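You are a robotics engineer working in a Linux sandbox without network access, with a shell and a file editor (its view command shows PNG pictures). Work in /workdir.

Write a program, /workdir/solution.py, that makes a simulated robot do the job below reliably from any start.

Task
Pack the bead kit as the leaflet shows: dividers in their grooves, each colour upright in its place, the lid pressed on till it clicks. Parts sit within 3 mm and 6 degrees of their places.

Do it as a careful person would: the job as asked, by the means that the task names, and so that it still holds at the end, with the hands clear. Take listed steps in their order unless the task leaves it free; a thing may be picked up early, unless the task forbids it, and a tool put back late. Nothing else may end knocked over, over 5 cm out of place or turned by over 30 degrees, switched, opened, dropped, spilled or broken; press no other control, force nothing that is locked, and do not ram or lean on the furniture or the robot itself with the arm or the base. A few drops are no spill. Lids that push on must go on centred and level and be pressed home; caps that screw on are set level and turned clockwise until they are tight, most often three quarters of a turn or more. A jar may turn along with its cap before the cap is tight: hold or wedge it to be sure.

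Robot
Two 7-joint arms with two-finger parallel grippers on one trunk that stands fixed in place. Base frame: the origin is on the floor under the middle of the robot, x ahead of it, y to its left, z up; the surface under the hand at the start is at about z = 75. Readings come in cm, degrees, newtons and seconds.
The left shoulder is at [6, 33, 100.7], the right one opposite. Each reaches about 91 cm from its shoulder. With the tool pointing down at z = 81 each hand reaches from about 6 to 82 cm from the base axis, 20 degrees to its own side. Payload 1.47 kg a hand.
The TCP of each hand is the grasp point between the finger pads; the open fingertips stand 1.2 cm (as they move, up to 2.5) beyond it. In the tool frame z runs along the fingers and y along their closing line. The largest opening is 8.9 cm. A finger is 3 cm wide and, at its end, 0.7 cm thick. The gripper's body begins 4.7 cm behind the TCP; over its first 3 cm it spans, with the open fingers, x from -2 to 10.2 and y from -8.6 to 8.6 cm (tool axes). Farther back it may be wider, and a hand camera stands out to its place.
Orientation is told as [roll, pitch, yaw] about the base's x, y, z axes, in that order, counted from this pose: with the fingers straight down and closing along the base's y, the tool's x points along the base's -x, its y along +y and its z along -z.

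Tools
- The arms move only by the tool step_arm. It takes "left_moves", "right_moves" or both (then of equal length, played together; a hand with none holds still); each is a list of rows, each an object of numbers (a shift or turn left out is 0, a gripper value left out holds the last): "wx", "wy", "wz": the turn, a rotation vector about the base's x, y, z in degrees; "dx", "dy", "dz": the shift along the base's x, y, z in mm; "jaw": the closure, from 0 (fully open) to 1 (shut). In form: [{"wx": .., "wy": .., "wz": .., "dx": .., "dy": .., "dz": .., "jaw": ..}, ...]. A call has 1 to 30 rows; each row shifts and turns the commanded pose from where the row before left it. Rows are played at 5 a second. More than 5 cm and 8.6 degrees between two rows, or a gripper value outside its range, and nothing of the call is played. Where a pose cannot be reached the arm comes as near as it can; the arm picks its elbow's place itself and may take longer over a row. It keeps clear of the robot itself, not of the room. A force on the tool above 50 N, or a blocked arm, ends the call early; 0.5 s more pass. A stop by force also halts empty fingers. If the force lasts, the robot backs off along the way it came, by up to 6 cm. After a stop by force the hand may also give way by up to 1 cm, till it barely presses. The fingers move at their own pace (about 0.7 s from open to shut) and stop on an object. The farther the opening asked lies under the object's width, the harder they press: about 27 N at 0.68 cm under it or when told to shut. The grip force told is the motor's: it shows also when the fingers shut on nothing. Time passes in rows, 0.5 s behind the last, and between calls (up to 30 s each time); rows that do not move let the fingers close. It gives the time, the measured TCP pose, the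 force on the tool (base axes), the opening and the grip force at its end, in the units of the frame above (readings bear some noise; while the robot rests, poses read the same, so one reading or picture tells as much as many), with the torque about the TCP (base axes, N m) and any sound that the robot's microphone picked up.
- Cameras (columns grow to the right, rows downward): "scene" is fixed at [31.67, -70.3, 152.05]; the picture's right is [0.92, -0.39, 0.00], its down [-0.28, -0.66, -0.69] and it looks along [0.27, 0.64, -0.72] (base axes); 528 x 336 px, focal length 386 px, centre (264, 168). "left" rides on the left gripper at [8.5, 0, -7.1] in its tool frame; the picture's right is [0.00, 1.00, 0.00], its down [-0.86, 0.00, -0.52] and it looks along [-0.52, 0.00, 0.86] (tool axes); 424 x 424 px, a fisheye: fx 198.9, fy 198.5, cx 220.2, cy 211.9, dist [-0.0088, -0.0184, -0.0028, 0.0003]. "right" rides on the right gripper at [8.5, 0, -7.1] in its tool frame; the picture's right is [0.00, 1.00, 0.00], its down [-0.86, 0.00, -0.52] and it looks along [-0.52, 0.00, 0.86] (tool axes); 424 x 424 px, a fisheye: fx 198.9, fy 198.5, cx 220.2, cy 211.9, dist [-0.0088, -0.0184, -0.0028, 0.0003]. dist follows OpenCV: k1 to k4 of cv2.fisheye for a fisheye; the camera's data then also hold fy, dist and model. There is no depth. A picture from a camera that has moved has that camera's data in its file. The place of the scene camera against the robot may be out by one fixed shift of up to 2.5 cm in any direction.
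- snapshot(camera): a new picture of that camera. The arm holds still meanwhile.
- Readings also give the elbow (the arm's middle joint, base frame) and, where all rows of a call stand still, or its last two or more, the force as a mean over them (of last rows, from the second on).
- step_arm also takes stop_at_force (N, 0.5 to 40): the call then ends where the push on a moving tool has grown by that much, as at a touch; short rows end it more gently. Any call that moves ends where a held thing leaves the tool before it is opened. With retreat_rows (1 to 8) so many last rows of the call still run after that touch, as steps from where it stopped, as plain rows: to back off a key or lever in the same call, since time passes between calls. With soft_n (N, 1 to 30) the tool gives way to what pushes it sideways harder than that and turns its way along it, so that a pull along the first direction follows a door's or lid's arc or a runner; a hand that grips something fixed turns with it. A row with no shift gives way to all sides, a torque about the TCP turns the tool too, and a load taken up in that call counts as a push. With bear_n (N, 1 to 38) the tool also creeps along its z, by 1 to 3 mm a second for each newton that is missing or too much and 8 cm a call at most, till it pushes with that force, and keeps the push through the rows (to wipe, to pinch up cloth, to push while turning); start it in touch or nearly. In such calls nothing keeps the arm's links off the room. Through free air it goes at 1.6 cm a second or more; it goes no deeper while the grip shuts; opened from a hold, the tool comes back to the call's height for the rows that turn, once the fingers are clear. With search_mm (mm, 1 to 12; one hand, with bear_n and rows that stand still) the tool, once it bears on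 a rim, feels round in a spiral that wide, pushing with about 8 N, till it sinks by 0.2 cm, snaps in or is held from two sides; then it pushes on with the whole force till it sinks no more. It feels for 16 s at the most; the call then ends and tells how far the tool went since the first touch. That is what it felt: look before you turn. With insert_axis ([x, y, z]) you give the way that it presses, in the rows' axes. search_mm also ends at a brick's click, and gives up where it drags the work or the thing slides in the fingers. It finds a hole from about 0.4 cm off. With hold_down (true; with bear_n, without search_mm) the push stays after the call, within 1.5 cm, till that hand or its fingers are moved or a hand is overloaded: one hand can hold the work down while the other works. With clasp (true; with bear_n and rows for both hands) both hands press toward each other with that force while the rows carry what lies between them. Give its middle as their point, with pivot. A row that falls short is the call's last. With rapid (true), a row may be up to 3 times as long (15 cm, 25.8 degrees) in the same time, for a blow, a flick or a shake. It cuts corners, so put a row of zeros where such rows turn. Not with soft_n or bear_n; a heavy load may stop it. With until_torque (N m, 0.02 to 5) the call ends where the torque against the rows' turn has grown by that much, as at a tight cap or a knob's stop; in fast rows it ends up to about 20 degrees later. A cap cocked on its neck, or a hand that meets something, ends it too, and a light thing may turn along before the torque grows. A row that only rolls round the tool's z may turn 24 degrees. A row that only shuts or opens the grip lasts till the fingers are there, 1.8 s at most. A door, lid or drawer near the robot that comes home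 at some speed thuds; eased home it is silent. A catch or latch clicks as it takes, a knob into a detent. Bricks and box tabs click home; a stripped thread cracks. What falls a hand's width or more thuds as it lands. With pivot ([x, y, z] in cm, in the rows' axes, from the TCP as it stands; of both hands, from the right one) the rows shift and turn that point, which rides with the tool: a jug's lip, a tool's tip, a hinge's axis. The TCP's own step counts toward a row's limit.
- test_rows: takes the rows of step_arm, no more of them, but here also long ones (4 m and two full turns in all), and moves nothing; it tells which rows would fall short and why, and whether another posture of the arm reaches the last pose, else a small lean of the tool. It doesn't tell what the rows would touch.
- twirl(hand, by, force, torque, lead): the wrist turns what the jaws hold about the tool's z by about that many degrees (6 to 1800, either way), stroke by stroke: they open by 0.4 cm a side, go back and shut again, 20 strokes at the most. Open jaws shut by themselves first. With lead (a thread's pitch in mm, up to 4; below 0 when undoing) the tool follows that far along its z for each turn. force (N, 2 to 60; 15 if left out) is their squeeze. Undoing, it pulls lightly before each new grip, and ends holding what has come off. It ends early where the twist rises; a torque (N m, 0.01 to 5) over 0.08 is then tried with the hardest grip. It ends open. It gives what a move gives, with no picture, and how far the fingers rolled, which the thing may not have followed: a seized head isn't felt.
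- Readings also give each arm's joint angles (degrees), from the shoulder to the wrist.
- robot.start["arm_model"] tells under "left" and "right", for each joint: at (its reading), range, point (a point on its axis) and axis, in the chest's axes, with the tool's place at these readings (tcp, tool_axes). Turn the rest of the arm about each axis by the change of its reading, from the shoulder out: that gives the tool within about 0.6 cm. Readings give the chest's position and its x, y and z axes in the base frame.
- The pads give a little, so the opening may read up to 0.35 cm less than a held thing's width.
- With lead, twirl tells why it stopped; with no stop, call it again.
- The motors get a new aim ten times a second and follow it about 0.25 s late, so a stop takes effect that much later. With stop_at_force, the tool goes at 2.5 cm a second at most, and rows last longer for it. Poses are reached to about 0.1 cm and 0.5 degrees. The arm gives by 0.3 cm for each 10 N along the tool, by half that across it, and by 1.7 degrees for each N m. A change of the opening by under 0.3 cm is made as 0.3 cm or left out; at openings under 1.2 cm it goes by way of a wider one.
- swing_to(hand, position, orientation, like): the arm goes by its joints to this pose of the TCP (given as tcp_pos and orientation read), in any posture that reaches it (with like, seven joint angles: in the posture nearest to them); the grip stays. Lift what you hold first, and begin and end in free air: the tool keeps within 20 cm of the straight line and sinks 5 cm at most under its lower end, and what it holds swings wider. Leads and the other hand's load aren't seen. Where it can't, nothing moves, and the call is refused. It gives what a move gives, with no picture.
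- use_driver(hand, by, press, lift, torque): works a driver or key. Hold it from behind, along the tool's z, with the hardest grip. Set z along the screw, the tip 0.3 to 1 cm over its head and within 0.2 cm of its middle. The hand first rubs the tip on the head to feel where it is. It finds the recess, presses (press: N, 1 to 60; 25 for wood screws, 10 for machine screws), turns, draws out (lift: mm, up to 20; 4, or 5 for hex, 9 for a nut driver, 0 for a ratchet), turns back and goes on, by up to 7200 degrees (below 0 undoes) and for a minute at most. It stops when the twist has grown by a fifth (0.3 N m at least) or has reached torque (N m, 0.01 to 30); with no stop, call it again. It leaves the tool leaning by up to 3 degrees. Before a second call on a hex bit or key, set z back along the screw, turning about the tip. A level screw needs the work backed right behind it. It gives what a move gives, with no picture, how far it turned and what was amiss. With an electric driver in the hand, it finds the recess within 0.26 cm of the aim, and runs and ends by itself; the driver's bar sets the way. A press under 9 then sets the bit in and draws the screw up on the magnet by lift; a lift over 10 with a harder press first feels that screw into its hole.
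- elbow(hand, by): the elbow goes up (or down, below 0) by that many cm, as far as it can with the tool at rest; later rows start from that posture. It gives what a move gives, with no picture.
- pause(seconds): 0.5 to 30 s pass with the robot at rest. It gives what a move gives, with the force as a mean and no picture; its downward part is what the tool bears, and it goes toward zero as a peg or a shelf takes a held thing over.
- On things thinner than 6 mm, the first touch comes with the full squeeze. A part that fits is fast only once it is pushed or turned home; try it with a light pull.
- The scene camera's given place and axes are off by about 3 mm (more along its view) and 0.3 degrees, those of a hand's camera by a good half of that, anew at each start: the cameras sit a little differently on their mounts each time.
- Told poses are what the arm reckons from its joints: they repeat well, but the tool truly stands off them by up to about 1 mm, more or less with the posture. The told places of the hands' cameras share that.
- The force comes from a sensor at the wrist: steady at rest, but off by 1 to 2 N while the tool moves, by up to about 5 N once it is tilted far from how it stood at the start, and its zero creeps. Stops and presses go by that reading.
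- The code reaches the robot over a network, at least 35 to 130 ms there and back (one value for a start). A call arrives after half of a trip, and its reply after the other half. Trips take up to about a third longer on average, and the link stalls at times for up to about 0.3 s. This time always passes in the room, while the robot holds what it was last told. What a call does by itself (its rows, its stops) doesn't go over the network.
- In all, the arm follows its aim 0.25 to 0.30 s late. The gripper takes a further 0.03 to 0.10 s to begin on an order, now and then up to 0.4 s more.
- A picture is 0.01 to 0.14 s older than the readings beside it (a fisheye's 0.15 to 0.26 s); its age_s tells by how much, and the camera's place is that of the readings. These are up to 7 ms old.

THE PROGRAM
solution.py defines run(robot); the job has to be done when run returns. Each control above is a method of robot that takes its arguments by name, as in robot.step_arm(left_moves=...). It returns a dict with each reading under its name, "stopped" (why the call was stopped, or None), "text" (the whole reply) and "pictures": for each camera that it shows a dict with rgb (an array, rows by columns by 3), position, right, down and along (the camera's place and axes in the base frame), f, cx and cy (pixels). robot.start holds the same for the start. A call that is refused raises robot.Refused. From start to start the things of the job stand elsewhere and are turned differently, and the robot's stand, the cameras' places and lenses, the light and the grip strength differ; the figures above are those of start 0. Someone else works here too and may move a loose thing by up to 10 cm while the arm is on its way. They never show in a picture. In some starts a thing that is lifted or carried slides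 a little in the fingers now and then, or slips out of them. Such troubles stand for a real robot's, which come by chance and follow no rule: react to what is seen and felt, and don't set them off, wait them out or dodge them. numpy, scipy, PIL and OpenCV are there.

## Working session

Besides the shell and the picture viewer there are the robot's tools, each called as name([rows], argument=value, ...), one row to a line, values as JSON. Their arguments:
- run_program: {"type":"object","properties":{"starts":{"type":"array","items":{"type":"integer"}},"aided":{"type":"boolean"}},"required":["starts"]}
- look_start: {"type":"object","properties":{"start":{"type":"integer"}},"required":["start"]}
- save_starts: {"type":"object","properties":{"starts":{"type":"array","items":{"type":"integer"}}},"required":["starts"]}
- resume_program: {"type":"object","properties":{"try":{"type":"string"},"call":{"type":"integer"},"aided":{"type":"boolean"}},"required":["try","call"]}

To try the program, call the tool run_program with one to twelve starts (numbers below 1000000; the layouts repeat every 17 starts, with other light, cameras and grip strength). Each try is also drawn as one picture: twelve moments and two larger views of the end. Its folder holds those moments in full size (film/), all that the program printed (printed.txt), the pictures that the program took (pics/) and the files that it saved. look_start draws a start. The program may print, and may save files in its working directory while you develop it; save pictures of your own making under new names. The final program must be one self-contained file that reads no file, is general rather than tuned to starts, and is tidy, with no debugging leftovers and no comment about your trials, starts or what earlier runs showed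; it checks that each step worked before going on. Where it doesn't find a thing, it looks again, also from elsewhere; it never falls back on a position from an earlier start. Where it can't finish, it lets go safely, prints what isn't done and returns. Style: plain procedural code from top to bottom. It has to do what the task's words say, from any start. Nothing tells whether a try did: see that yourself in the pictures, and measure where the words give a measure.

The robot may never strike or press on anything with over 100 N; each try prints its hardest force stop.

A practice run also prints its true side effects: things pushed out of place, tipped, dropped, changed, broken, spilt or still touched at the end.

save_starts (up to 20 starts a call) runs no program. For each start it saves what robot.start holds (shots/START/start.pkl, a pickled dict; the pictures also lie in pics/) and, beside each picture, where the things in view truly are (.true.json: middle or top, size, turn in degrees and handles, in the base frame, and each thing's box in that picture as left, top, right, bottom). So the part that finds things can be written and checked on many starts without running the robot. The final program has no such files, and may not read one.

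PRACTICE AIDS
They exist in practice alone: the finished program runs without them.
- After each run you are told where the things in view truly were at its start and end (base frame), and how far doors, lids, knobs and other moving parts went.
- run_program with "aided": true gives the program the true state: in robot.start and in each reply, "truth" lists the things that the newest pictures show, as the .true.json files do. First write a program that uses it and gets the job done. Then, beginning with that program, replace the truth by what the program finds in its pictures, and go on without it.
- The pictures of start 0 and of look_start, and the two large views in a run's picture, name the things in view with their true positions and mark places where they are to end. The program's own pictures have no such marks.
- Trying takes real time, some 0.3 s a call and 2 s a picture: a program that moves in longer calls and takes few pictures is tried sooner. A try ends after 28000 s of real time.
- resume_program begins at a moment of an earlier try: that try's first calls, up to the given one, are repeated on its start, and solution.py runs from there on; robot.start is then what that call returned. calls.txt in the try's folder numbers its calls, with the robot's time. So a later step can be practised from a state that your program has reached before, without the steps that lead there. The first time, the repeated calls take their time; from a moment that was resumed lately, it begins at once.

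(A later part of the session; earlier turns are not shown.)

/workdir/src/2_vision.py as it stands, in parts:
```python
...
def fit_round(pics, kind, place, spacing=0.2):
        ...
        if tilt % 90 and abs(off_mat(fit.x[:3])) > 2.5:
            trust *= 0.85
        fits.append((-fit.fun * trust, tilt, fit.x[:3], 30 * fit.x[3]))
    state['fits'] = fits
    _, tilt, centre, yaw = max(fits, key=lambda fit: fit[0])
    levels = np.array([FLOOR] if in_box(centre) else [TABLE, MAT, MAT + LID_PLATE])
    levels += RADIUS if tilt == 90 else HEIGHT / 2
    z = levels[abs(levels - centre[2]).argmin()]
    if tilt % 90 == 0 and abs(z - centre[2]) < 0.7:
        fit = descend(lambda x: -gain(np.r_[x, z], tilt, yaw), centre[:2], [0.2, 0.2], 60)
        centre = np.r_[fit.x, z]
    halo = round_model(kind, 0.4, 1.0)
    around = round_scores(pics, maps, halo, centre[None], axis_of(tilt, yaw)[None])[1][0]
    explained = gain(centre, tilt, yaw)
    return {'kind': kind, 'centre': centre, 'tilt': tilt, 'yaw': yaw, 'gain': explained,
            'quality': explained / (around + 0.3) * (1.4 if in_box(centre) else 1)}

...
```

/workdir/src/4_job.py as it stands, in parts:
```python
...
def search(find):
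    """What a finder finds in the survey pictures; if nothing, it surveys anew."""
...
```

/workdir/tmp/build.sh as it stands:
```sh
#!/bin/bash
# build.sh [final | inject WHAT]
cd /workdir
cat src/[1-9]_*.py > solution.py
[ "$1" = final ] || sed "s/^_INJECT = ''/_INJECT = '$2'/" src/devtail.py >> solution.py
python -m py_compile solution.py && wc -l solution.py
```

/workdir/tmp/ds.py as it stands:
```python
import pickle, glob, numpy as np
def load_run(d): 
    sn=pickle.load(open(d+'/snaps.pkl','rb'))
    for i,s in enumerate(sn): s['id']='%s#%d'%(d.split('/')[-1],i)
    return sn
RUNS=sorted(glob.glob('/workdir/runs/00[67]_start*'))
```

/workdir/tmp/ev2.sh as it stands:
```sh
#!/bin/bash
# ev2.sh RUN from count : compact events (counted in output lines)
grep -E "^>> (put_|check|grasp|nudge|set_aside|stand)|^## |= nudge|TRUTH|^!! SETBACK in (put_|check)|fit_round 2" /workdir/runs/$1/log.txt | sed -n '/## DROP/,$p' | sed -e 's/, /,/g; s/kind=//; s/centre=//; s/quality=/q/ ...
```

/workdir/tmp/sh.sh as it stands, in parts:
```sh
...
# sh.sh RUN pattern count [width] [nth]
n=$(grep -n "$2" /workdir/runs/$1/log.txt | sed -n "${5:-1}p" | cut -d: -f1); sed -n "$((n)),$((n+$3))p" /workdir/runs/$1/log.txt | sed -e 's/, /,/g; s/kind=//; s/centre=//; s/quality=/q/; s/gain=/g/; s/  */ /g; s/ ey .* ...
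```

```bash
cd /workdir; sed -i 's/if tilt % 90 == 0 and abs(z - centre\[2\]) < 0.7:/if tilt % 90 == 0 and abs(z - centre[2]) < 0.9:/' src/2_vision.py; tmp/build.sh
```

```text
1338 solution.py
```

run_program(starts=[18,19,21,22,23,25,28,29], aided=true)

```text
start 18: the program ran to its end; ended at 832 s after 575 calls; force stops 0; side effects: none; picture: runs/027_start18/film.png
truly, at the start (base frame, cm): long divider middle [63.5, -10.0, 77.2], turned -90.0 degrees; short divider middle [57.0, 8.5, 77.2], turned 0.0 degrees; short divider middle [57.0, 12.5, 77.2], turned 0.0 degrees; short divider middle [57.0, 16.5, 77.2], turned 0.0 degrees; short divider middle [57.0, 20.5, 77.2], turned 0.0 degrees; pony bead pack middle [40.1, -35.3, 77.7], turned -19.0 degrees; pony bead pack middle [34.7, 8.1, 77.7], turned -96.0 degrees; pony bead pack middle [48.8, -30.1, 77.7], turned 10.0 degrees; pony bead pack middle [55.1, 29.3, 76.6], turned -179.0 degrees; elastic cord reel middle [45.0, -41.3, 77.7], turned -145.0 degrees; elastic cord reel middle [48.6, 16.4, 77.7], turned -162.0 degrees; pony bead pack middle [42.8, 21.9, 77.7], turned 164.0 degrees; pony bead pack middle [40.2, -28.0, 77.7], turned 63.0 degrees; pony bead pack middle [63.4, -44.4, 77.7], turned 20.0 degrees; pony bead pack middle [66.3, -32.6, 77.7], turned -58.0 degrees; bead kit lid middle [40.8, -10.0, 78.0], turned -90.0 degrees
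truly, at the end (base frame, cm): long divider middle [54.1, -10.0, 77.6], turned -90.0 degrees; short divider middle [54.0, -2.6, 77.6], turned 0.0 degrees; short divider middle [54.0, -7.6, 77.6], turned 0.0 degrees; short divider middle [54.0, -12.5, 77.6], turned 0.0 degrees; short divider middle [54.1, -17.3, 77.6], turned 0.0 degrees; pony bead pack middle [56.5, -0.1, 78.1], turned 20.0 degrees; pony bead pack middle [56.5, -5.1, 78.1], turned -87.0 degrees; pony bead pack middle [56.4, -10.1, 78.1], turned 41.0 degrees; pony bead pack middle [56.5, -15.0, 78.1], turned 10.0 degrees; elastic cord reel middle [56.6, -19.8, 78.1], turned -96.0 degrees; elastic cord reel middle [51.6, -0.2, 78.1], turned -170.0 degrees; pony bead pack middle [51.5, -5.2, 78.1], turned 144.0 degrees; pony bead pack middle [51.7, -10.0, 78.1], turned 99.0 degrees; pony bead pack middle [51.6, -14.9, 78.1], turned 70.0 degrees; pony bead pack middle [51.8, -19.8, 78.1], turned -29.0 degrees; bead kit lid middle [54.1, -10.0, 80.4], turned -90.0 degrees
The kit is packed and its lid has clicked.
elbow 44.4 time 832 pics 93

start 19: the program ran to its end; ended at 815 s after 581 calls; force stops 0; side effects: none; picture: runs/027_start19/film.png
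truly, at the start (base frame, cm): long divider middle [63.5, 5.0, 77.2], turned -90.0 degrees; short divider middle [57.0, 23.5, 77.2], turned 0.0 degrees; short divider middle [57.0, 27.5, 77.2], turned 0.0 degrees; short divider middle [57.0, 31.5, 77.2], turned 0.0 degrees; short divider middle [57.0, 35.5, 77.2], turned 0.0 degrees; pony bead pack middle [60.4, -29.1, 77.7], turned 115.0 degrees; pony bead pack middle [35.8, 32.1, 77.7], turned 103.0 degrees; pony bead pack middle [57.2, -14.2, 77.7], turned 144.0 degrees; pony bead pack middle [36.5, 22.5, 77.7], turned -74.0 degrees; elastic cord reel middle [41.6, -26.8, 77.7], turned -21.0 degrees; elastic cord reel middle [55.8, 40.0, 77.7], turned -115.0 degrees; pony bead pack middle [64.6, 40.8, 77.7], turned 89.0 degrees; pony bead pack middle [40.2, -13.4, 77.7], turned 108.0 degrees; pony bead pack middle [52.1, -24.4, 77.7], turned 10.0 degrees; pony bead pack middle [65.1, -20.2, 77.7], turned -131.0 degrees; bead kit lid middle [40.8, 5.0, 78.0], turned -90.0 degrees
truly, at the end (base frame, cm): long divider middle [54.1, 4.9, 77.6], turned -90.0 degrees; short divider middle [54.1, 12.3, 77.6], turned 0.0 degrees; short divider middle [54.1, 7.3, 77.6], turned 0.0 degrees; short divider middle [54.1, 2.4, 77.6], turned 0.0 degrees; short divider middle [54.1, -2.4, 77.6], turned 0.0 degrees; pony bead pack middle [56.6, 14.8, 78.1], turned 146.0 degrees; pony bead pack middle [56.6, 9.9, 78.1], turned 73.0 degrees; pony bead pack middle [56.7, 5.0, 78.1], turned 154.0 degrees; pony bead pack middle [56.6, 0.1, 78.1], turned -95.0 degrees; elastic cord reel middle [56.5, -4.8, 78.1], turned -1.0 degrees; elastic cord reel middle [51.7, 14.7, 78.1], turned -155.0 degrees; pony bead pack middle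 [51.8, 9.9, 78.1], turned 49.0 degrees; pony bead pack middle [51.7, 5.0, 78.1], turned 109.0 degrees; pony bead pack middle [51.7, 0.1, 78.1], turned 30.0 degrees; pony bead pack middle [51.7, -4.8, 78.1], turned -111.0 degrees; bead kit lid middle [54.1, 4.9, 80.4], turned -90.0 degrees
The kit is packed and its lid has clicked.
elbow 32.6 time 815 pics 96

start 21: the program ran to its end; ended at 966 s after 646 calls; force stops 0; side effects: none; picture: runs/027_start21/film.png
truly, at the start (base frame, cm): long divider middle [58.5, -10.0, 77.2], turned -90.0 degrees; short divider middle [52.0, 8.5, 77.2], turned 0.0 degrees; short divider middle [52.0, 12.5, 77.2], turned 0.0 degrees; short divider middle [52.0, 16.5, 77.2], turned 0.0 degrees; short divider middle [52.0, 20.5, 77.2], turned 0.0 degrees; pony bead pack middle [32.6, -35.7, 77.7], turned -39.0 degrees; pony bead pack middle [47.0, 28.2, 76.5], turned -28.0 degrees; pony bead pack middle [56.3, -27.0, 77.7], turned -80.0 degrees; pony bead pack middle [43.1, 8.8, 77.7], turned 150.0 degrees; elastic cord reel middle [37.5, -41.8, 77.7], turned 15.0 degrees; elastic cord reel middle [64.8, 22.8, 76.6], turned 92.0 degrees; pony bead pack middle [36.0, 13.5, 77.7], turned 28.0 degrees; pony bead pack middle [48.0, -29.2, 77.7], turned -32.0 degrees; pony bead pack middle [40.1, -50.1, 76.6], turned -4.0 degrees; pony bead pack middle [64.1, -39.2, 76.5], turned 45.0 degrees; bead kit lid middle [35.8, -10.0, 78.0], turned -90.0 degrees
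truly, at the end (base frame, cm): long divider middle [49.1, -10.0, 77.6], turned -90.0 degrees; short divider middle [49.1, -2.6, 77.6], turned 0.0 degrees; short divider middle [49.1, -7.5, 77.6], turned 0.0 degrees; short divider middle [49.1, -12.4, 77.6], turned 0.0 degrees; short divider middle [49.1, -17.3, 77.6], turned 0.0 degrees; pony bead pack middle [51.5, -0.2, 78.1], turned 1.0 degrees; pony bead pack middle [51.4, -5.1, 78.1], turned -59.0 degrees; pony bead pack middle [51.6, -9.9, 78.1], turned -50.0 degrees; pony bead pack middle [51.5, -14.9, 78.1], turned 150.0 degrees; elastic cord reel middle [51.5, -19.7, 78.1], turned 65.0 degrees; elastic cord reel middle [46.5, -0.2, 78.1], turned -55.0 degrees; pony bead pack middle [46.6, -5.0, 78.1], turned 28.0 degrees; pony bead pack middle [46.7, -9.9, 78.1], turned 0.0 degrees; pony bead pack middle [46.7, -14.9, 78.1], turned 133.0 degrees; pony bead pack middle [46.7, -19.7, 78.1], turned 84.0 degrees; bead kit lid middle [49.0, -9.9, 80.4], turned -90.0 degrees
cell 8 (purple): it is not where it was.
The kit is packed and its lid has clicked.
elbow 44.9 time 966 pics 103

start 22: the program ran to its end; ended at 973 s after 632 calls; force stops 0; side effects: none; picture: runs/027_start22/film.png
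truly, at the start (base frame, cm): long divider middle [68.5, 10.0, 77.2], turned -90.0 degrees; short divider middle [62.0, 28.5, 77.2], turned 0.0 degrees; short divider middle [62.0, 32.5, 77.2], turned 0.0 degrees; short divider middle [62.0, 36.5, 77.2], turned 0.0 degrees; short divider middle [62.0, 40.5, 77.2], turned 0.0 degrees; pony bead pack middle [39.8, -9.3, 77.7], turned 61.0 degrees; pony bead pack middle [40.8, 26.4, 77.7], turned -139.0 degrees; pony bead pack middle [59.3, -6.4, 77.7], turned 155.0 degrees; pony bead pack middle [70.6, 43.2, 77.7], turned 104.0 degrees; elastic cord reel middle [73.2, -20.9, 77.0], turned 116.0 degrees; elastic cord reel middle [43.1, 32.8, 77.7], turned -32.0 degrees; pony bead pack middle [51.0, 48.0, 76.5], turned 117.0 degrees; pony bead pack middle [46.5, -7.2, 77.7], turned 134.0 degrees; pony bead pack middle [46.7, -22.4, 77.7], turned 165.0 degrees; pony bead pack middle [69.1, -14.4, 77.7], turned 38.0 degrees; bead kit lid middle [45.8, 10.0, 78.0], turned -90.0 degrees
truly, at the end (base frame, cm): long divider middle [59.1, 9.9, 77.6], turned -90.0 degrees; short divider middle [59.1, 17.3, 77.6], turned 0.0 degrees; short divider middle [59.1, 12.4, 77.6], turned 0.0 degrees; short divider middle [59.1, 7.5, 77.6], turned 0.0 degrees; short divider middle [59.1, 2.6, 77.6], turned 0.0 degrees; pony bead pack middle [61.5, 19.7, 78.1], turned 79.0 degrees; pony bead pack middle [61.6, 14.9, 78.1], turned -160.0 degrees; pony bead pack middle [61.6, 10.0, 78.1], turned 155.0 degrees; pony bead pack middle [61.5, 5.1, 78.1], turned 53.0 degrees; elastic cord reel middle [61.5, 0.1, 78.1], turned 36.0 degrees; elastic cord reel middle [56.6, 19.8, 78.1], turned -74.0 degrees; pony bead pack middle [56.6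, 14.9, 78.1], turned 67.0 degrees; pony bead pack middle [56.8, 10.0, 78.1], turned 133.0 degrees; pony bead pack middle [56.7, 5.0, 78.1], turned -174.0 degrees; pony bead pack middle [56.7, 0.1, 78.1], turned 57.0 degrees; bead kit lid middle [59.1, 9.9, 80.4], turned -90.0 degrees
cell 4 (green): it slipped out of the fingers.
cell 4 (green): it slipped out of the fingers.
The kit is packed and its lid has clicked.
elbow 38.7 time 973 pics 110

start 23: the program ran to its end; ended at 885 s after 586 calls; force stops 0; side effects: none; picture: runs/027_start23/film.png
truly, at the start (base frame, cm): long divider middle [58.5, 10.0, 77.2], turned -90.0 degrees; short divider middle [52.0, 28.5, 77.2], turned 0.0 degrees; short divider middle [52.0, 32.5, 77.2], turned 0.0 degrees; short divider middle [52.0, 36.5, 77.2], turned 0.0 degrees; short divider middle [52.0, 40.5, 77.2], turned 0.0 degrees; pony bead pack middle [44.0, -27.9, 76.5], turned -51.0 degrees; pony bead pack middle [61.1, 43.7, 77.7], turned -71.0 degrees; pony bead pack middle [50.9, -8.7, 77.7], turned -112.0 degrees; pony bead pack middle [29.7, 35.1, 77.7], turned -69.0 degrees; elastic cord reel middle [54.1, -24.7, 77.7], turned 103.0 degrees; elastic cord reel middle [42.6, 43.6, 77.7], turned 122.0 degrees; pony bead pack middle [33.3, 43.3, 77.7], turned 125.0 degrees; pony bead pack middle [41.6, -6.7, 77.7], turned -54.0 degrees; pony bead pack middle [41.8, -18.3, 77.7], turned -45.0 degrees; pony bead pack middle [60.8, -13.9, 77.7], turned -153.0 degrees; bead kit lid middle [35.8, 10.0, 78.0], turned -90.0 degrees
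truly, at the end (base frame, cm): long divider middle [49.1, 9.9, 77.6], turned -90.0 degrees; short divider middle [49.1, 17.2, 77.6], turned 0.0 degrees; short divider middle [49.1, 12.3, 77.6], turned 0.0 degrees; short divider middle [49.1, 7.4, 77.6], turned 0.0 degrees; short divider middle [49.1, 2.6, 77.6], turned 0.0 degrees; pony bead pack middle [51.5, 19.6, 78.1], turned 7.0 degrees; pony bead pack middle [51.6, 14.8, 78.1], turned -121.0 degrees; pony bead pack middle [51.5, 10.0, 78.1], turned -102.0 degrees; pony bead pack middle [51.5, 5.0, 78.1], turned -109.0 degrees; elastic cord reel middle [51.4, 0.1, 78.1], turned 131.0 degrees; elastic cord reel middle [46.7, 19.6, 78.1], turned 73.0 degrees; pony bead pack middle [46.8, 14.9, 78.1], turned 64.0 degrees; pony bead pack middle [46.7, 9.9, 78.1], turned -46.0 degrees; pony bead pack middle [46.7, 5.0, 78.1], turned -35.0 degrees; pony bead pack middle [46.7, 0.1, 78.1], turned -132.0 degrees; bead kit lid middle [49.1, 9.9, 80.4], turned -90.0 degrees
cell 8 (purple): it is not where it was.
The kit is packed and its lid has clicked.
elbow 41.9 time 885 pics 96

start 25: the program ran to its end; ended at 913 s after 582 calls; force stops 0; side effects: none; picture: runs/027_start25/film.png
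truly, at the start (base frame, cm): long divider middle [68.5, 5.0, 77.2], turned -90.0 degrees; short divider middle [62.0, 23.5, 77.2], turned 0.0 degrees; short divider middle [62.0, 27.5, 77.2], turned 0.0 degrees; short divider middle [62.0, 31.5, 77.2], turned 0.0 degrees; short divider middle [62.0, 35.5, 77.2], turned 0.0 degrees; pony bead pack middle [67.4, -30.0, 77.7], turned -136.0 degrees; pony bead pack middle [58.0, 44.8, 76.6], turned 2.0 degrees; pony bead pack middle [63.8, -15.4, 77.7], turned 169.0 degrees; pony bead pack middle [49.7, 44.7, 76.6], turned 177.0 degrees; elastic cord reel middle [48.0, -19.2, 77.7], turned -93.0 degrees; elastic cord reel middle [45.9, 29.4, 77.7], turned -56.0 degrees; pony bead pack middle [35.9, 20.7, 76.6], turned 95.0 degrees; pony bead pack middle [56.5, -14.1, 77.7], turned 171.0 degrees; pony bead pack middle [59.0, -22.3, 77.7], turned -74.0 degrees; pony bead pack middle [67.3, -22.0, 77.7], turned 96.0 degrees; bead kit lid middle [45.8, 5.0, 78.0], turned -90.0 degrees
truly, at the end (base frame, cm): long divider middle [59.0, 4.9, 77.6], turned -90.0 degrees; short divider middle [59.0, 12.2, 77.6], turned 0.0 degrees; short divider middle [59.0, 7.3, 77.6], turned 0.0 degrees; short divider middle [59.0, 2.4, 77.6], turned 0.0 degrees; short divider middle [61.8, 31.0, 77.0], turned 0.0 degrees; pony bead pack middle [67.4, -30.0, 77.7], turned -136.0 degrees; pony bead pack middle [58.0, 44.8, 76.6], turned 2.0 degrees; pony bead pack middle [63.8, -15.4, 77.7], turned 169.0 degrees; pony bead pack middle [49.7, 44.7, 76.6], turned 177.0 degrees; elastic cord reel middle [48.0, -19.2, 77.7], turned -93.0 degrees; elastic cord reel middle [45.9, 29.4, 77.7], turned -56.0 degrees; pony bead pack middle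 [35.9, 20.7, 76.6], turned 95.0 degrees; pony bead pack middle [56.5, -14.1, 77.7], turned 171.0 degrees; pony bead pack middle [59.0, -22.3, 77.7], turned -74.0 degrees; pony bead pack middle [67.3, -22.0, 77.7], turned 96.0 degrees; bead kit lid middle [45.8, 5.0, 78.0], turned -90.0 degrees
short divider 2: it slipped out of the fingers.
short divider 4: it slipped out of the fingers.
short divider 4: it is nowhere to be seen.
short divider 4: it is nowhere to be seen.
short divider 4: it is nowhere to be seen.
short divider 4: it is nowhere to be seen.
short divider 4: it is nowhere to be seen.
Not done: short divider 4, cell 1 (red), cell 2 (orange), cell 3 (yellow), cell 4 (green), cell 5 (reel), cell 6 (reel), cell 7 (pink), cell 8 (purple), cell 9 (blue), cell 10 (teal), check of cell 10, check of cell 5, check of cell 4, check of cell 9, check of cell 8, check of cell 3, check of cell 2, check of cell 7, check of cell 6, check of cell 1, lid
elbow 44.0 time 912 pics 184

start 28: the program ran to its end; ended at 1387 s after 922 calls; force stops 0; side effects: none; picture: runs/027_start28/film.png
truly, at the start (base frame, cm): long divider middle [73.5, 10.0, 77.2], turned -90.0 degrees; short divider middle [67.0, 28.5, 77.2], turned 0.0 degrees; short divider middle [67.0, 32.5, 77.2], turned 0.0 degrees; short divider middle [67.0, 36.5, 77.2], turned 0.0 degrees; short divider middle [67.0, 40.5, 77.2], turned 0.0 degrees; pony bead pack middle [75.7, -21.5, 77.7], turned 10.0 degrees; pony bead pack middle [62.2, 45.9, 77.7], turned -127.0 degrees; pony bead pack middle [50.3, -8.7, 77.7], turned 17.0 degrees; pony bead pack middle [45.7, 28.2, 77.7], turned -128.0 degrees; elastic cord reel middle [59.1, -23.5, 77.7], turned 123.0 degrees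; elastic cord reel middle [57.0, 40.1, 77.7], turned 163.0 degrees; pony bead pack middle [75.8, 43.1, 77.7], turned 68.0 degrees; pony bead pack middle [62.2, -8.4, 77.7], turned 28.0 degrees; pony bead pack middle [48.4, -19.0, 77.7], turned 174.0 degrees; pony bead pack middle [75.2, -11.2, 77.7], turned 90.0 degrees; bead kit lid middle [47.4, 9.9, 78.0], turned -88.0 degrees
truly, at the end (base frame, cm): long divider middle [64.0, 10.0, 77.6], turned -90.0 degrees; short divider middle [64.0, 17.4, 77.6], turned 0.0 degrees; short divider middle [64.0, 12.5, 77.6], turned 0.0 degrees; short divider middle [64.0, 7.6, 77.6], turned 0.0 degrees; short divider middle [64.0, 2.7, 77.6], turned 0.0 degrees; pony bead pack middle [66.3, 19.9, 78.1], turned 34.0 degrees; pony bead pack middle [66.3, 14.9, 78.1], turned -176.0 degrees; pony bead pack middle [66.3, 10.0, 78.1], turned 26.0 degrees; pony bead pack middle [66.4, 5.1, 78.1], turned -158.0 degrees; elastic cord reel middle [66.3, 0.3, 78.1], turned 145.0 degrees; elastic cord reel middle [61.5, 19.8, 78.1], turned 124.0 degrees; pony bead pack middle [61.6, 14.9, 78.1], turned 27.0 degrees; pony bead pack middle [61.6, 10.1, 78.1], turned 29.0 degrees; pony bead pack middle [61.5, 5.0, 78.1], turned -166.0 degrees; pony bead pack middle [61.5, 0.2, 78.1], turned 102.0 degrees; bead kit lid middle [63.9, 10.0, 80.4], turned -90.0 degrees
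looking round: the pose is out of reach.
long divider: the fingers missed it.
long divider: the fingers missed it.
long divider: the fingers missed it.
long divider: the fingers missed it.
long divider: the divider does not go into its grooves.
cell 10 (teal): it is not where it was.
The kit is packed and its lid has clicked.
elbow 77.3 time 1387 pics 168

start 29: the program ran to its end; ended at 801 s after 543 calls; force stops 0; side effects: none; picture: runs/027_start29/film.png
truly, at the start (base frame, cm): long divider middle [73.5, -10.0, 77.2], turned -90.0 degrees; short divider middle [67.0, 8.5, 77.2], turned 0.0 degrees; short divider middle [67.0, 12.5, 77.2], turned 0.0 degrees; short divider middle [67.0, 16.5, 77.2], turned 0.0 degrees; short divider middle [67.0, 20.5, 77.2], turned 0.0 degrees; pony bead pack middle [72.2, -44.0, 77.7], turned 55.0 degrees; pony bead pack middle [55.0, 10.8, 77.7], turned -100.0 degrees; pony bead pack middle [70.5, -28.5, 77.7], turned -90.0 degrees; pony bead pack middle [47.1, 18.8, 77.7], turned -84.0 degrees; elastic cord reel middle [53.6, -42.7, 77.7], turned -77.0 degrees; elastic cord reel middle [61.9, 25.6, 77.7], turned 124.0 degrees; pony bead pack middle [54.7, 25.1, 77.7], turned -98.0 degrees; pony bead pack middle [59.1, -26.7, 77.7], turned 162.0 degrees; pony bead pack middle [50.3, -32.6, 77.7], turned 39.0 degrees; pony bead pack middle [71.0, -37.2, 77.7], turned 101.0 degrees; bead kit lid middle [50.8, -10.0, 78.0], turned -90.0 degrees
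truly, at the end (base frame, cm): long divider middle [64.1, -10.0, 77.6], turned -90.0 degrees; short divider middle [64.1, -2.6, 77.6], turned 0.0 degrees; short divider middle [64.1, -7.5, 77.6], turned 0.0 degrees; short divider middle [64.1, -12.4, 77.6], turned 0.0 degrees; short divider middle [64.1, -17.3, 77.6], turned 0.0 degrees; pony bead pack middle [66.5, -0.1, 78.1], turned 96.0 degrees; pony bead pack middle [66.5, -5.1, 78.1], turned -110.0 degrees; pony bead pack middle [66.6, -9.9, 78.1], turned -60.0 degrees; pony bead pack middle [66.6, -14.8, 78.1], turned -109.0 degrees; elastic cord reel middle [66.5, -19.7, 78.1], turned -28.0 degrees; elastic cord reel middle [61.7, -0.2, 78.1], turned 96.0 degrees; pony bead pack middle [61.5, -5.1, 78.1], turned -127.0 degrees; pony bead pack middle [61.7, -9.9, 78.1], turned -178.0 degrees; pony bead pack middle [61.6, -14.8, 78.1], turned 69.0 degrees; pony bead pack middle [61.6, -19.7, 78.1], turned 143.0 degrees; bead kit lid middle [64.1, -10.0, 80.4], turned -90.0 degrees
The kit is packed and its lid has clicked.
elbow 43.9 time 801 pics 83
```

```bash
cd /workdir/tmp; grep -v TRUTH ../runs/027_start28/log.txt | sed -e 's/, /,/g; s/  */ /g; s/ F \[[^]]*\]//' | cut -c1-150 | sed -n 1,75p
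```

```text
 snap 0 left
 snap 1 right
 3 l [58.0,35.03,93.98] [0.0,0.1,59.9] op 8.9 ey 31.09 j3 -26.7 j7 -126.9 
 6 r [58.02,-35.07,94.01] [-0.2,0.1,-60.1] op 8.9 ey -29.2 j3 -42.3 j7 -130.1 
>> calibrate (left)
 10 l [65.8,-5.02,90.1] [0.1,-0.2,71.9] op 0.0 ey 17.18 j3 -11.8 j7 -77.9 
 10 l [65.83,-5.08,90.13] [0.0,-0.2,72.4] op 0.0 ey 17.19 j3 -11.7 j7 -77.3 
 11 l [65.77,-5.17,90.13] [0.0,-0.2,72.4] op 0.0 ey 17.19 j3 -11.7 j7 -77.2 
!! SETBACK in calibrate the pose is out of reach
>> let_go (left)
 12 l [65.77,-5.17,90.13] [0.0,-0.2,72.4] op 0.8 ey 17.19 j3 -11.7 j7 -77.2 
 13 l [65.77,-5.17,90.12] [0.0,-0.2,72.4] op 0.8 ey 17.19 j3 -11.7 j7 -77.2 
 snap 2 left
 snap 3 right
 17 l [47.97,18.06,101.91] [0.0,-0.2,72.4] op 0.8 ey 33.3 j3 -18.1 j7 -86.1 
 19 r [47.97,-18.08,101.97] [-0.2,0.0,-59.9] op 8.9 ey -33.9 j3 -29.4 j7 -97.4 
 snap 4 left
 snap 5 right
 22 l [57.98,35.02,93.91] [0.1,0.4,59.9] op 0.8 ey 30.49 j3 -31.9 j7 -128.1 
 24 r [58.05,-35.1,94.01] [-0.2,0.1,-59.9] op 8.9 ey -29.2 j3 -42.5 j7 -130.4 
>> calibrate (left)
 27 l [60.46,9.94,86.23] [0.0,0.3,-0.3] op 0.0 ey 23.39 j3 -13.2 j7 -162.4 
 28 l [60.46,9.97,86.23] [0.0,0.3,-0.3] op 0.0 ey 23.39 j3 -13.2 j7 -162.4 pause 
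 snap 6 left
 = fit_outline -> ([63.52 10.11 79.8 -0.3 ],0.22) 
 = fit_outline -> ([63.88 10.06 79.51 -0.29],1.00) 
 = fit_outline -> ([60.41 9.99 83.82 -0.3 ],1.00) 
 = camera_offset (pic6) -> [ 0.02 0.2 -0.22] 
>> survey (left)
 30 l [59.55,14.17,92.97] [0.0,0.1,15.1] op 0.0 ey 25.78 j3 -16.7 j7 -150.0 
 snap 7 left
 32 l [67.63,30.08,92.99] [0.1,0.2,31.9] op 0.0 ey 28.3 j3 -22.8 j7 -152.9 
 snap 8 left
 34 l [53.62,30.09,92.94] [0.0,0.1,31.4] op 0.0 ey 31.79 j3 -23.4 j7 -146.6 
 snap 9 left
 37 l [58.71,45.17,93.01] [0.0,0.4,47.9] op 0.0 ey 32.0 j3 -32.9 j7 -152.9 
 snap 10 left
 41 l [68.84,37.91,93.02] [-0.1,0.1,174.2] op 0.0 ey 26.6 j3 -46.7 j7 -26.3 
 snap 11 left
>> calibrate (right)
 42 l [68.84,37.92,92.98] [-0.1,0.0,174.2] op 0.0 ey 26.59 j3 -46.6 j7 -26.4 
 44 l [68.78,38.03,93.02] [0.0,0.1,174.4] op 0.0 ey 34.69 j3 0.2 j7 -10.1 swing_to 
 45 l [68.79,38.05,93.02] [0.0,0.1,174.4] op 0.0 ey 34.69 j3 0.1 j7 -10.2 pause 
 46 l [63.42,36.51,93.42] [0.0,0.2,174.4] op 0.0 ey 34.01 j3 0.4 j7 -9.0 
 49 l [57.99,34.97,93.96] [0.0,-0.3,59.9] op 0.0 ey 34.51 j3 13.8 j7 -119.9 
 50 r [58.0,-35.07,93.97] [-0.2,0.0,-60.0] op 8.9 ey -29.2 j3 -42.4 j7 -130.1 
 52 r [58.0,-35.06,94.01] [0.0,0.1,-60.0] op 8.9 ey -33.51 j3 0.4 j7 -122.3 swing_to 
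 53 r [58.01,-35.02,93.99] [0.0,0.2,-60.0] op 8.9 ey -33.39 j3 0.3 j7 -122.3 pause 
 57 r [60.51,10.09,86.29] [0.2,-0.1,-0.3] op 0.0 ey -18.41 j3 18.2 j7 -135.3 
 58 r [60.5,10.07,86.29] [0.2,-0.1,-0.3] op 0.0 ey -18.41 j3 18.3 j7 -135.3 pause 
 snap 12 right
 = fit_outline -> ([63.4 9.74 79.8 -0.42],0.00) 
 = fit_outline -> ([63.87 9.8 79.41 -0.38],1.00) 
 = fit_outline -> ([60.41 9.92 83.81 -0.3 ],1.00) 
 = camera_offset (pic12) -> [ 0.14 0.33 -0.25] 
>> survey (right)
 60 r [56.96,3.96,93.06] [0.1,-0.1,0.9] op 0.0 ey -23.69 j3 21.2 j7 -137.9 
 snap 13 right
 62 r [65.1,-11.1,93.04] [0.1,-0.2,-14.7] op 0.0 ey -28.39 j3 16.3 j7 -139.6 
 snap 14 right
 64 r [53.24,-10.22,93.05] [0.1,-0.4,-9.5] op 0.0 ey -29.61 j3 18.0 j7 -141.4 
 snap 15 right
 67 r [58.19,-25.31,93.11] [0.1,-0.1,-26.3] op 0.0 ey -32.3 j3 10.2 j7 -143.4 
 snap 16 right
 71 r [67.35,-18.8,93.06] [-0.2,-0.4,-157.0] op 0.0 ey -27.51 j3 -5.2 j7 -11.8 
 snap 17 right
 = find_dividers ((pic7,pic8,pic9,pic10,pic11,pic13,pic14,pic15,pic16,pic17),24.40) -> ([73.45 9.96 78.2 -0.42]) (0.55,0.09,0.09,0.07,0.07,0.06,0.05,0
 = find_dividers ((pic7,pic8,pic9,pic10,pic11,pic13,pic14,pic15,pic16,pic17),9.70) -> ([66.98 28.46 78.2 91.58],[67.01 32.51 78.2 89.58],[67.04 36.56 
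>> put_divider (0)
 = find_dividers ((pic7,pic8,pic9,pic10,pic11,pic13,pic14,pic15,pic16,pic17),24.40) -> ([73.45 9.96 78.2 -0.42]) (0.55,0.09,0.09,0.07,0.07,0.06,0.05,0
 = plan_divider ([73.45 9.96 78.2 ],89.58,[63.4 9.74 78.6 ]) -> (left,89.58,10,2.30) 
 75 r [57.95,-35.02,94.12] [0.2,-0.4,-59.8] op 0.0 ey -33.7 j3 3.4 j7 -121.7 
 78 l [73.49,12.73,84.94] [0.1,10.0,89.7] op 1.79 ey 28.49 j3 13.5 j7 -75.4 
 79 l [73.48,12.7,83.07] [0.1,10.0,89.7] op 1.79 ey 28.6 j3 13.5 j7 -75.5 
 snap 18 left
```

View /workdir/runs/027_start28/film.png

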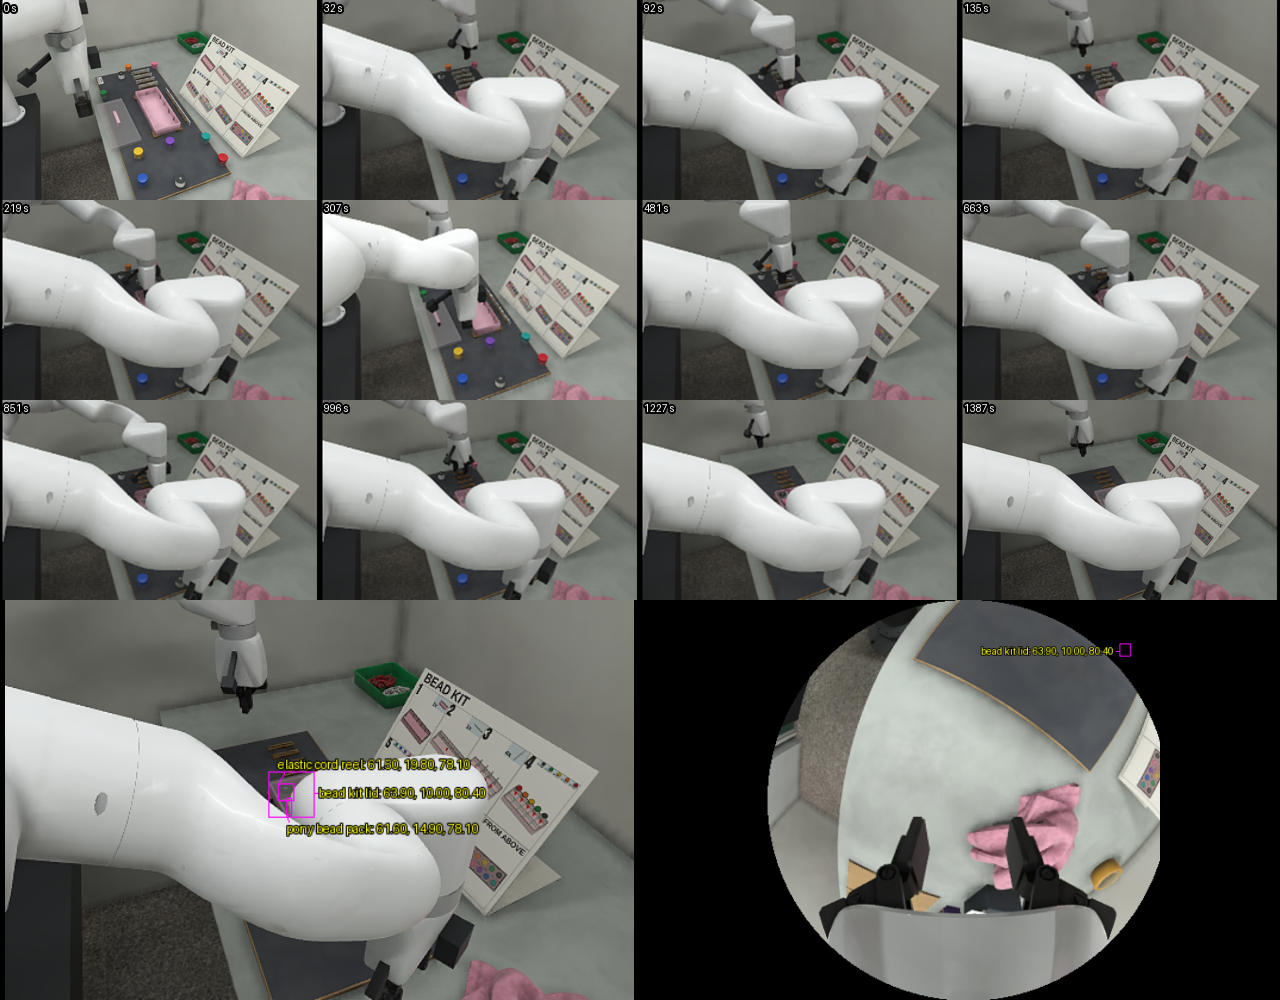

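```bash
cd /workdir/tmp; grep -v TRUTH ../runs/027_start28/log.txt | sed -e 's/, /,/g; s/  */ /g; s/ ey .* j7 [-0-9.]*//' | cut -c1-130 | sed -n 76,92p;  grep -nE "fit_outline|TRUTH long|SETBACK in (put|grip)|plan_divider|TOUCH" ../runs/027_start28/log.txt | sed -e 's/, /,/g; s/  */ /g; s/ ey .* j7 [-0-9.]*//' | cut -c1-130 | sed -n 9,50p; cat show.py; python show.py 027_start28 0.75 4 0 1 18 6
```

```text
 = fit_outline -> ([73.42 10.08 78.2 -0.11],1.00) 
 81 l [73.4,12.82,82.02] [0.1,10.0,89.7] F [0.2,-0.3,-0.1] op 1.79 
 82 l [73.45,12.83,81.55] [0.1,10.0,90.2] F [0.0,-0.3,-0.1] op 1.79 
 83 l [73.43,12.7,81.14] [-0.4,10.2,89.6] F [0.4,-0.2,-0.1] op 1.79 
 84 l [73.43,12.72,79.66] [-0.4,10.2,89.6] F [0.2,-0.3,-0.2] op 1.79 
 86 l [73.46,12.72,79.65] [-0.4,10.2,89.6] F [0.8,-0.4,0.1] op 1.25 
!! SETBACK in put_divider the fingers missed it
>> let_go (left)
 87 l [73.37,12.75,79.64] [-0.4,9.7,89.6] F [0.2,-0.2,-0.1] op 2.08 
 89 l [73.39,12.76,85.93] [-0.5,9.7,89.6] F [0.2,-0.1,0.1] op 2.08 
>> put_divider (0)
>> press_divider (0)
 92 l [63.47,19.47,84.98] [-0.4,-0.2,-0.5] F [0.0,-0.2,0.2] op 0.0 
>> feel_in (left,[63.47 19.53 80.76 0. 0. -0.42],2.40,0.55)
 93 l [63.47,19.51,83.85] [0.2,0.1,-0.5] F [0.1,-0.2,0.2] op 0.0 
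 94 l [63.49,19.51,83.42] [0.2,0.1,-0.5] F [0.0,-0.2,0.2] op 0.0 
 95 l [63.4,19.51,83.03] [-0.5,-0.2,-0.5] F [0.0,-0.1,0.1] op 0.0 
92: = fit_outline -> ([73.42 10.08 78.2 -0.11],1.00) 
98:!! SETBACK in put_divider the fingers missed it
136: = plan_divider ([73.45 9.81 78.2 ],89.58,[63.4 9.74 78.6 ]) -> (left,89.58,10,2.30) 
141: = fit_outline -> ([73.41 10.05 78.2 -0.12],1.00) 
147:!! SETBACK in put_divider the fingers missed it
185: = plan_divider ([73.45 9.96 78.2 ],89.58,[63.4 9.74 78.6 ]) -> (left,89.58,10,2.30) 
190: = fit_outline -> ([73.4 10.09 78.2 -0.15],1.00) 
196:!! SETBACK in put_divider the fingers missed it
234: = plan_divider ([73.45 9.81 78.2 ],89.58,[63.4 9.74 78.6 ]) -> (left,89.58,10,2.30) 
239: = fit_outline -> ([73.4 10.05 78.2 -0.06],0.98) 
245:!! SETBACK in put_divider the fingers missed it
284: = plan_divider ([73.45 9.81 78.2 ],89.58,[63.4 9.74 78.6 ]) -> (left,89.58,10,2.30) 
290: = fit_outline -> ([73.39 10.1 78.2 -0.1 ],1.00) 
299: TRUTH long divider [63.4,9.7,82.6] -91.0 1
300: = fit_outline -> ([63.87 10.01 79.8 -0.13],0.96) 
305: 340 l [63.93,12.74,81.49] [-0.2,10.7,89.9] F [0.3,0.0,1.3] op 0.26 TOUCH 
308: 346 l [63.81,12.83,81.4] [-0.2,10.2,89.8] F [0.4,0.2,0.6] op 0.26 TOUCH 
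311: 351 l [63.93,12.8,81.29] [-0.3,10.0,90.0] F [0.4,2.4,0.6] op 0.26 TOUCH 
314: 357 l [63.89,12.81,81.26] [-0.3,9.9,89.9] F [0.8,2.1,1.1] op 0.26 TOUCH 
317: 363 l [63.9,12.81,81.23] [-0.2,9.9,90.0] F [0.9,2.0,0.4] op 0.26 TOUCH 
321: TRUTH long divider [63.9,9.7,82.8] -90.0 6
322: = fit_outline -> ([63.81 9.94 79.8 -0.02],0.96) 
327: 371 l [63.78,12.63,81.48] [-0.3,10.4,89.7] F [0.3,-0.5,1.0] op 0.26 TOUCH 
330: 377 l [63.77,12.76,81.46] [0.2,10.3,89.7] F [0.9,-0.6,1.0] op 0.26 TOUCH 
333: 383 l [63.84,12.66,81.48] [0.2,10.3,89.8] F [0.8,-0.6,0.9] op 0.26 TOUCH 
336: 388 l [63.82,12.78,81.33] [0.0,9.9,89.7] F [1.1,2.0,1.1] op 0.26 TOUCH 
339: 394 l [63.82,12.76,81.24] [-0.1,9.5,89.7] F [1.2,2.0,0.5] op 0.26 TOUCH 
343: TRUTH long divider [63.7,9.7,82.9] -90.0 7
344: = fit_outline -> ([63.8 9.9 79.8 -0.05],0.97) 
349: 403 l [63.81,12.68,81.46] [-0.2,10.0,89.6] F [0.4,-0.4,1.1] op 0.26 TOUCH 
352: 408 l [63.77,12.75,81.37] [-0.3,9.6,89.6] F [0.9,0.8,0.9] op 0.26 TOUCH 
355: 414 l [63.81,12.73,81.38] [-0.3,9.6,89.7] F [0.8,1.8,0.7] op 0.26 TOUCH 
358: 420 l [63.8,12.71,81.39] [-0.3,9.6,89.7] F [1.0,2.2,0.7] op 0.26 TOUCH 
361: 425 l [63.85,12.68,81.44] [-0.3,9.6,89.7] F [1.0,2.1,1.1] op 0.26 TOUCH 
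365: TRUTH long divider [63.8,9.5,82.9] -90.0 8
366: = fit_outline -> ([63.79 9.89 79.8 -0.02],0.96) 
371: 434 l [63.81,12.56,81.48] [-0.1,9.9,89.6] F [0.5,-0.4,1.0] op 0.26 TOUCH 
374: 440 l [63.75,12.71,81.4] [-0.1,10.0,89.6] F [1.0,0.7,0.9] op 0.26 TOUCH 
377: 445 l [63.85,12.72,81.39] [-0.1,10.0,89.6] F [0.5,0.7,0.9] op 0.26 TOUCH 
380: 451 l [63.82,12.71,81.4] [-0.1,10.0,89.6] F [1.2,2.0,0.9] op 0.26 TOUCH 
383: 457 l [63.77,12.68,81.42] [-0.1,10.0,89.6] F [1.5,1.9,1.0] op 0.26 TOUCH 
384:!! SETBACK in put_divider the divider does not go into its grooves
import sys; sys.path.insert(0,'/workdir/tmp')
from ds import *; from cam import *
# usage: show.py run out scale cols idx...
sn=load_run('/workdir/runs/'+sys.argv[1]); sc=float(sys.argv[3]); cols=int(sys.argv[4])
ims=[]
for i in sys.argv[5:]:
    s=sn[int(i)]; im=cv2.resize(s['pic']['rgb'],None,fx=sc,fy=sc,interpolation=cv2.INTER_CUBIC)
    cv2.putText(im,'%s %s %s'%(i,s['tag'],s['cam']),(2,14),0,0.5,(255,255,0),1); ims.append(im)
H=max(i.shape[0] for i in ims);W=max(i.shape[1] for i in ims)
ims=[cv2.copyMakeBorder(i,0,H-i.shape[0],0,W-i.shape[1],0) for i in ims]
while len(ims)%cols: ims.append(np.zeros_like(ims[0]))
save(sys.argv[2],np.vstack([np.hstack(ims[i:i+cols]) for i in range(0,len(ims),cols)]))Traceback (most recent call last):
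  File "/workdir/tmp/show.py", line 11, in <module>
    while len(ims)%cols: ims.append(np.zeros_like(ims[0]))
          ~~~~~~~~^~~~~
ZeroDivisionError: integer modulo by zero
```

View /workdir/tmp/a.png

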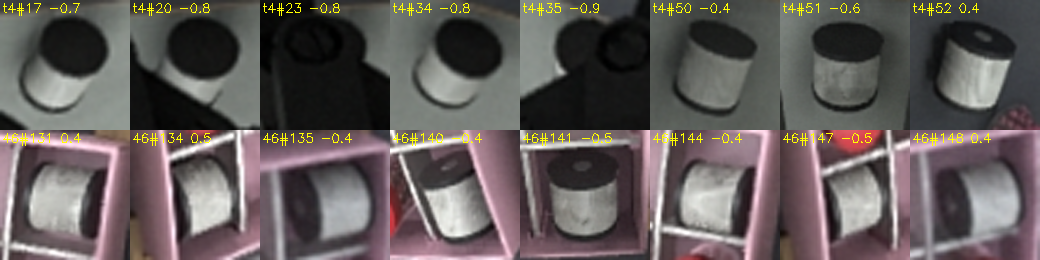

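```bash
cd /workdir/tmp; python show.py 027_start28 a.png 0.75 4 0 1 18 6; cat > t45.py <<'E'
import re,glob,sys
# attempts per divider insertion
for d in sorted(sum([glob.glob('/workdir/runs/'+a+'_*') for a in sys.argv[1:]],[])):
    L=open(d+'/log.txt').read(); out=[]
    for blk in re.split(r'>> put_divider \(',L)[1:]:
        blk=blk.split('>> put_round')[0]
        if '= plan_divider' not in blk: continue
        ins=blk.split('= plan_divider')[1].split('>> press_divider')[0]
        pitch=re.search(r'-> \((\w+), [-0-9.]+, (-?\d+)',ins)
        out.append('%s:%s%s/%d.%d'%(blk[0],pitch[1][0],pitch[2],ins.count('>> feel_in'),ins.count('>> wiggle')))
    print(d[-11:],' '.join(out))
E
python t45.py 023 025 026 027
```

```text
023_start17 0:r10/1.1 1:l0/0.0 1:l0/1.0 2:l-10/1.0 3:l-10/1.0 4:l-20/1.0
023_start20 0:r0/1.0 1:l0/1.3 2:l0/1.1 3:l0/1.0 4:l0/1.0
023_start24 0:r0/1.0 1:l0/1.0 2:l0/1.0 3:l0/1.0 4:l0/1.0
023_start26 0:r0/1.0 1:l0/1.0 2:l0/1.0 3:l0/1.0 4:l0/1.0
023_start27 0:r0/1.4 1:l0/1.0 2:l0/1.0 3:l0/1.0 4:l0/1.0
023_start30 0:r0/1.3 1:l0/1.1 2:l0/1.2 3:l0/1.0 4:l0/1.1
023_start31 0:r0/1.3 1:l0/1.0 2:l0/1.0 3:l0/1.0 4:l0/1.0
023_start32 0:r10/1.1 1:l0/1.0 2:l0/1.0 3:l0/1.0 4:l0/1.0
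023_start33 0:r0/1.1 1:l0/1.0 2:l0/1.0 3:l0/0.0 3:l0/1.0 4:l0/1.0
025_start43 0:r0/1.0 1:l0/1.0 2:l0/1.0 3:l0/1.0 4:l0/1.0
025_start44 0:r0/1.2 1:l0/1.0 2:l0/1.0 3:l0/1.0 4:l0/1.0
025_start45 0:l10/1.0 1:l0/1.0 2:l0/1.0 3:l0/1.0 4:l0/1.0
026_start46 0:r10/1.1 1:l0/1.0 2:l-10/1.0 3:l-10/1.0 4:l-20/1.0
026_start53 0:l0/1.0 1:l0/1.0 2:l0/1.0 3:l0/1.0 4:l0/1.0
026_start57 0:l0/1.0 1:l0/1.0 2:l0/1.0 3:l0/1.0 4:l0/1.0
027_start18 0:r0/1.0 1:l0/1.0 2:l0/1.0 3:l0/1.1 4:l0/1.1
027_start19 0:l0/1.0 1:l0/1.0 2:l0/1.0 3:l0/1.0 4:l0/1.0
027_start21 0:r0/1.1 1:l0/1.0 2:l0/1.0 3:l0/1.0 4:l0/1.0
027_start22 0:l0/1.0 1:l0/1.0 2:l0/1.0 3:l0/1.0 4:l0/1.1
027_start23 0:l0/1.0 1:l0/1.0 2:l0/1.0 3:l0/1.0 4:l0/1.0
027_start25 0:l0/1.0 1:l0/1.0 2:l0/0.0 2:l0/1.0 3:l0/1.0 4:l0/0.0
027_start28 0:l10/0.0 0:l10/0.0 0:l10/0.0 0:l10/0.0 0:l10/4.16 0:l10/1.0 1:l0/1.0 2:l0/1.0 3:l0/1.0 4:l0/1.0
027_start29 0:r10/1.0 1:l0/1.0 2:l-10/1.0 3:l-10/1.0 4:l-20/1.0
```

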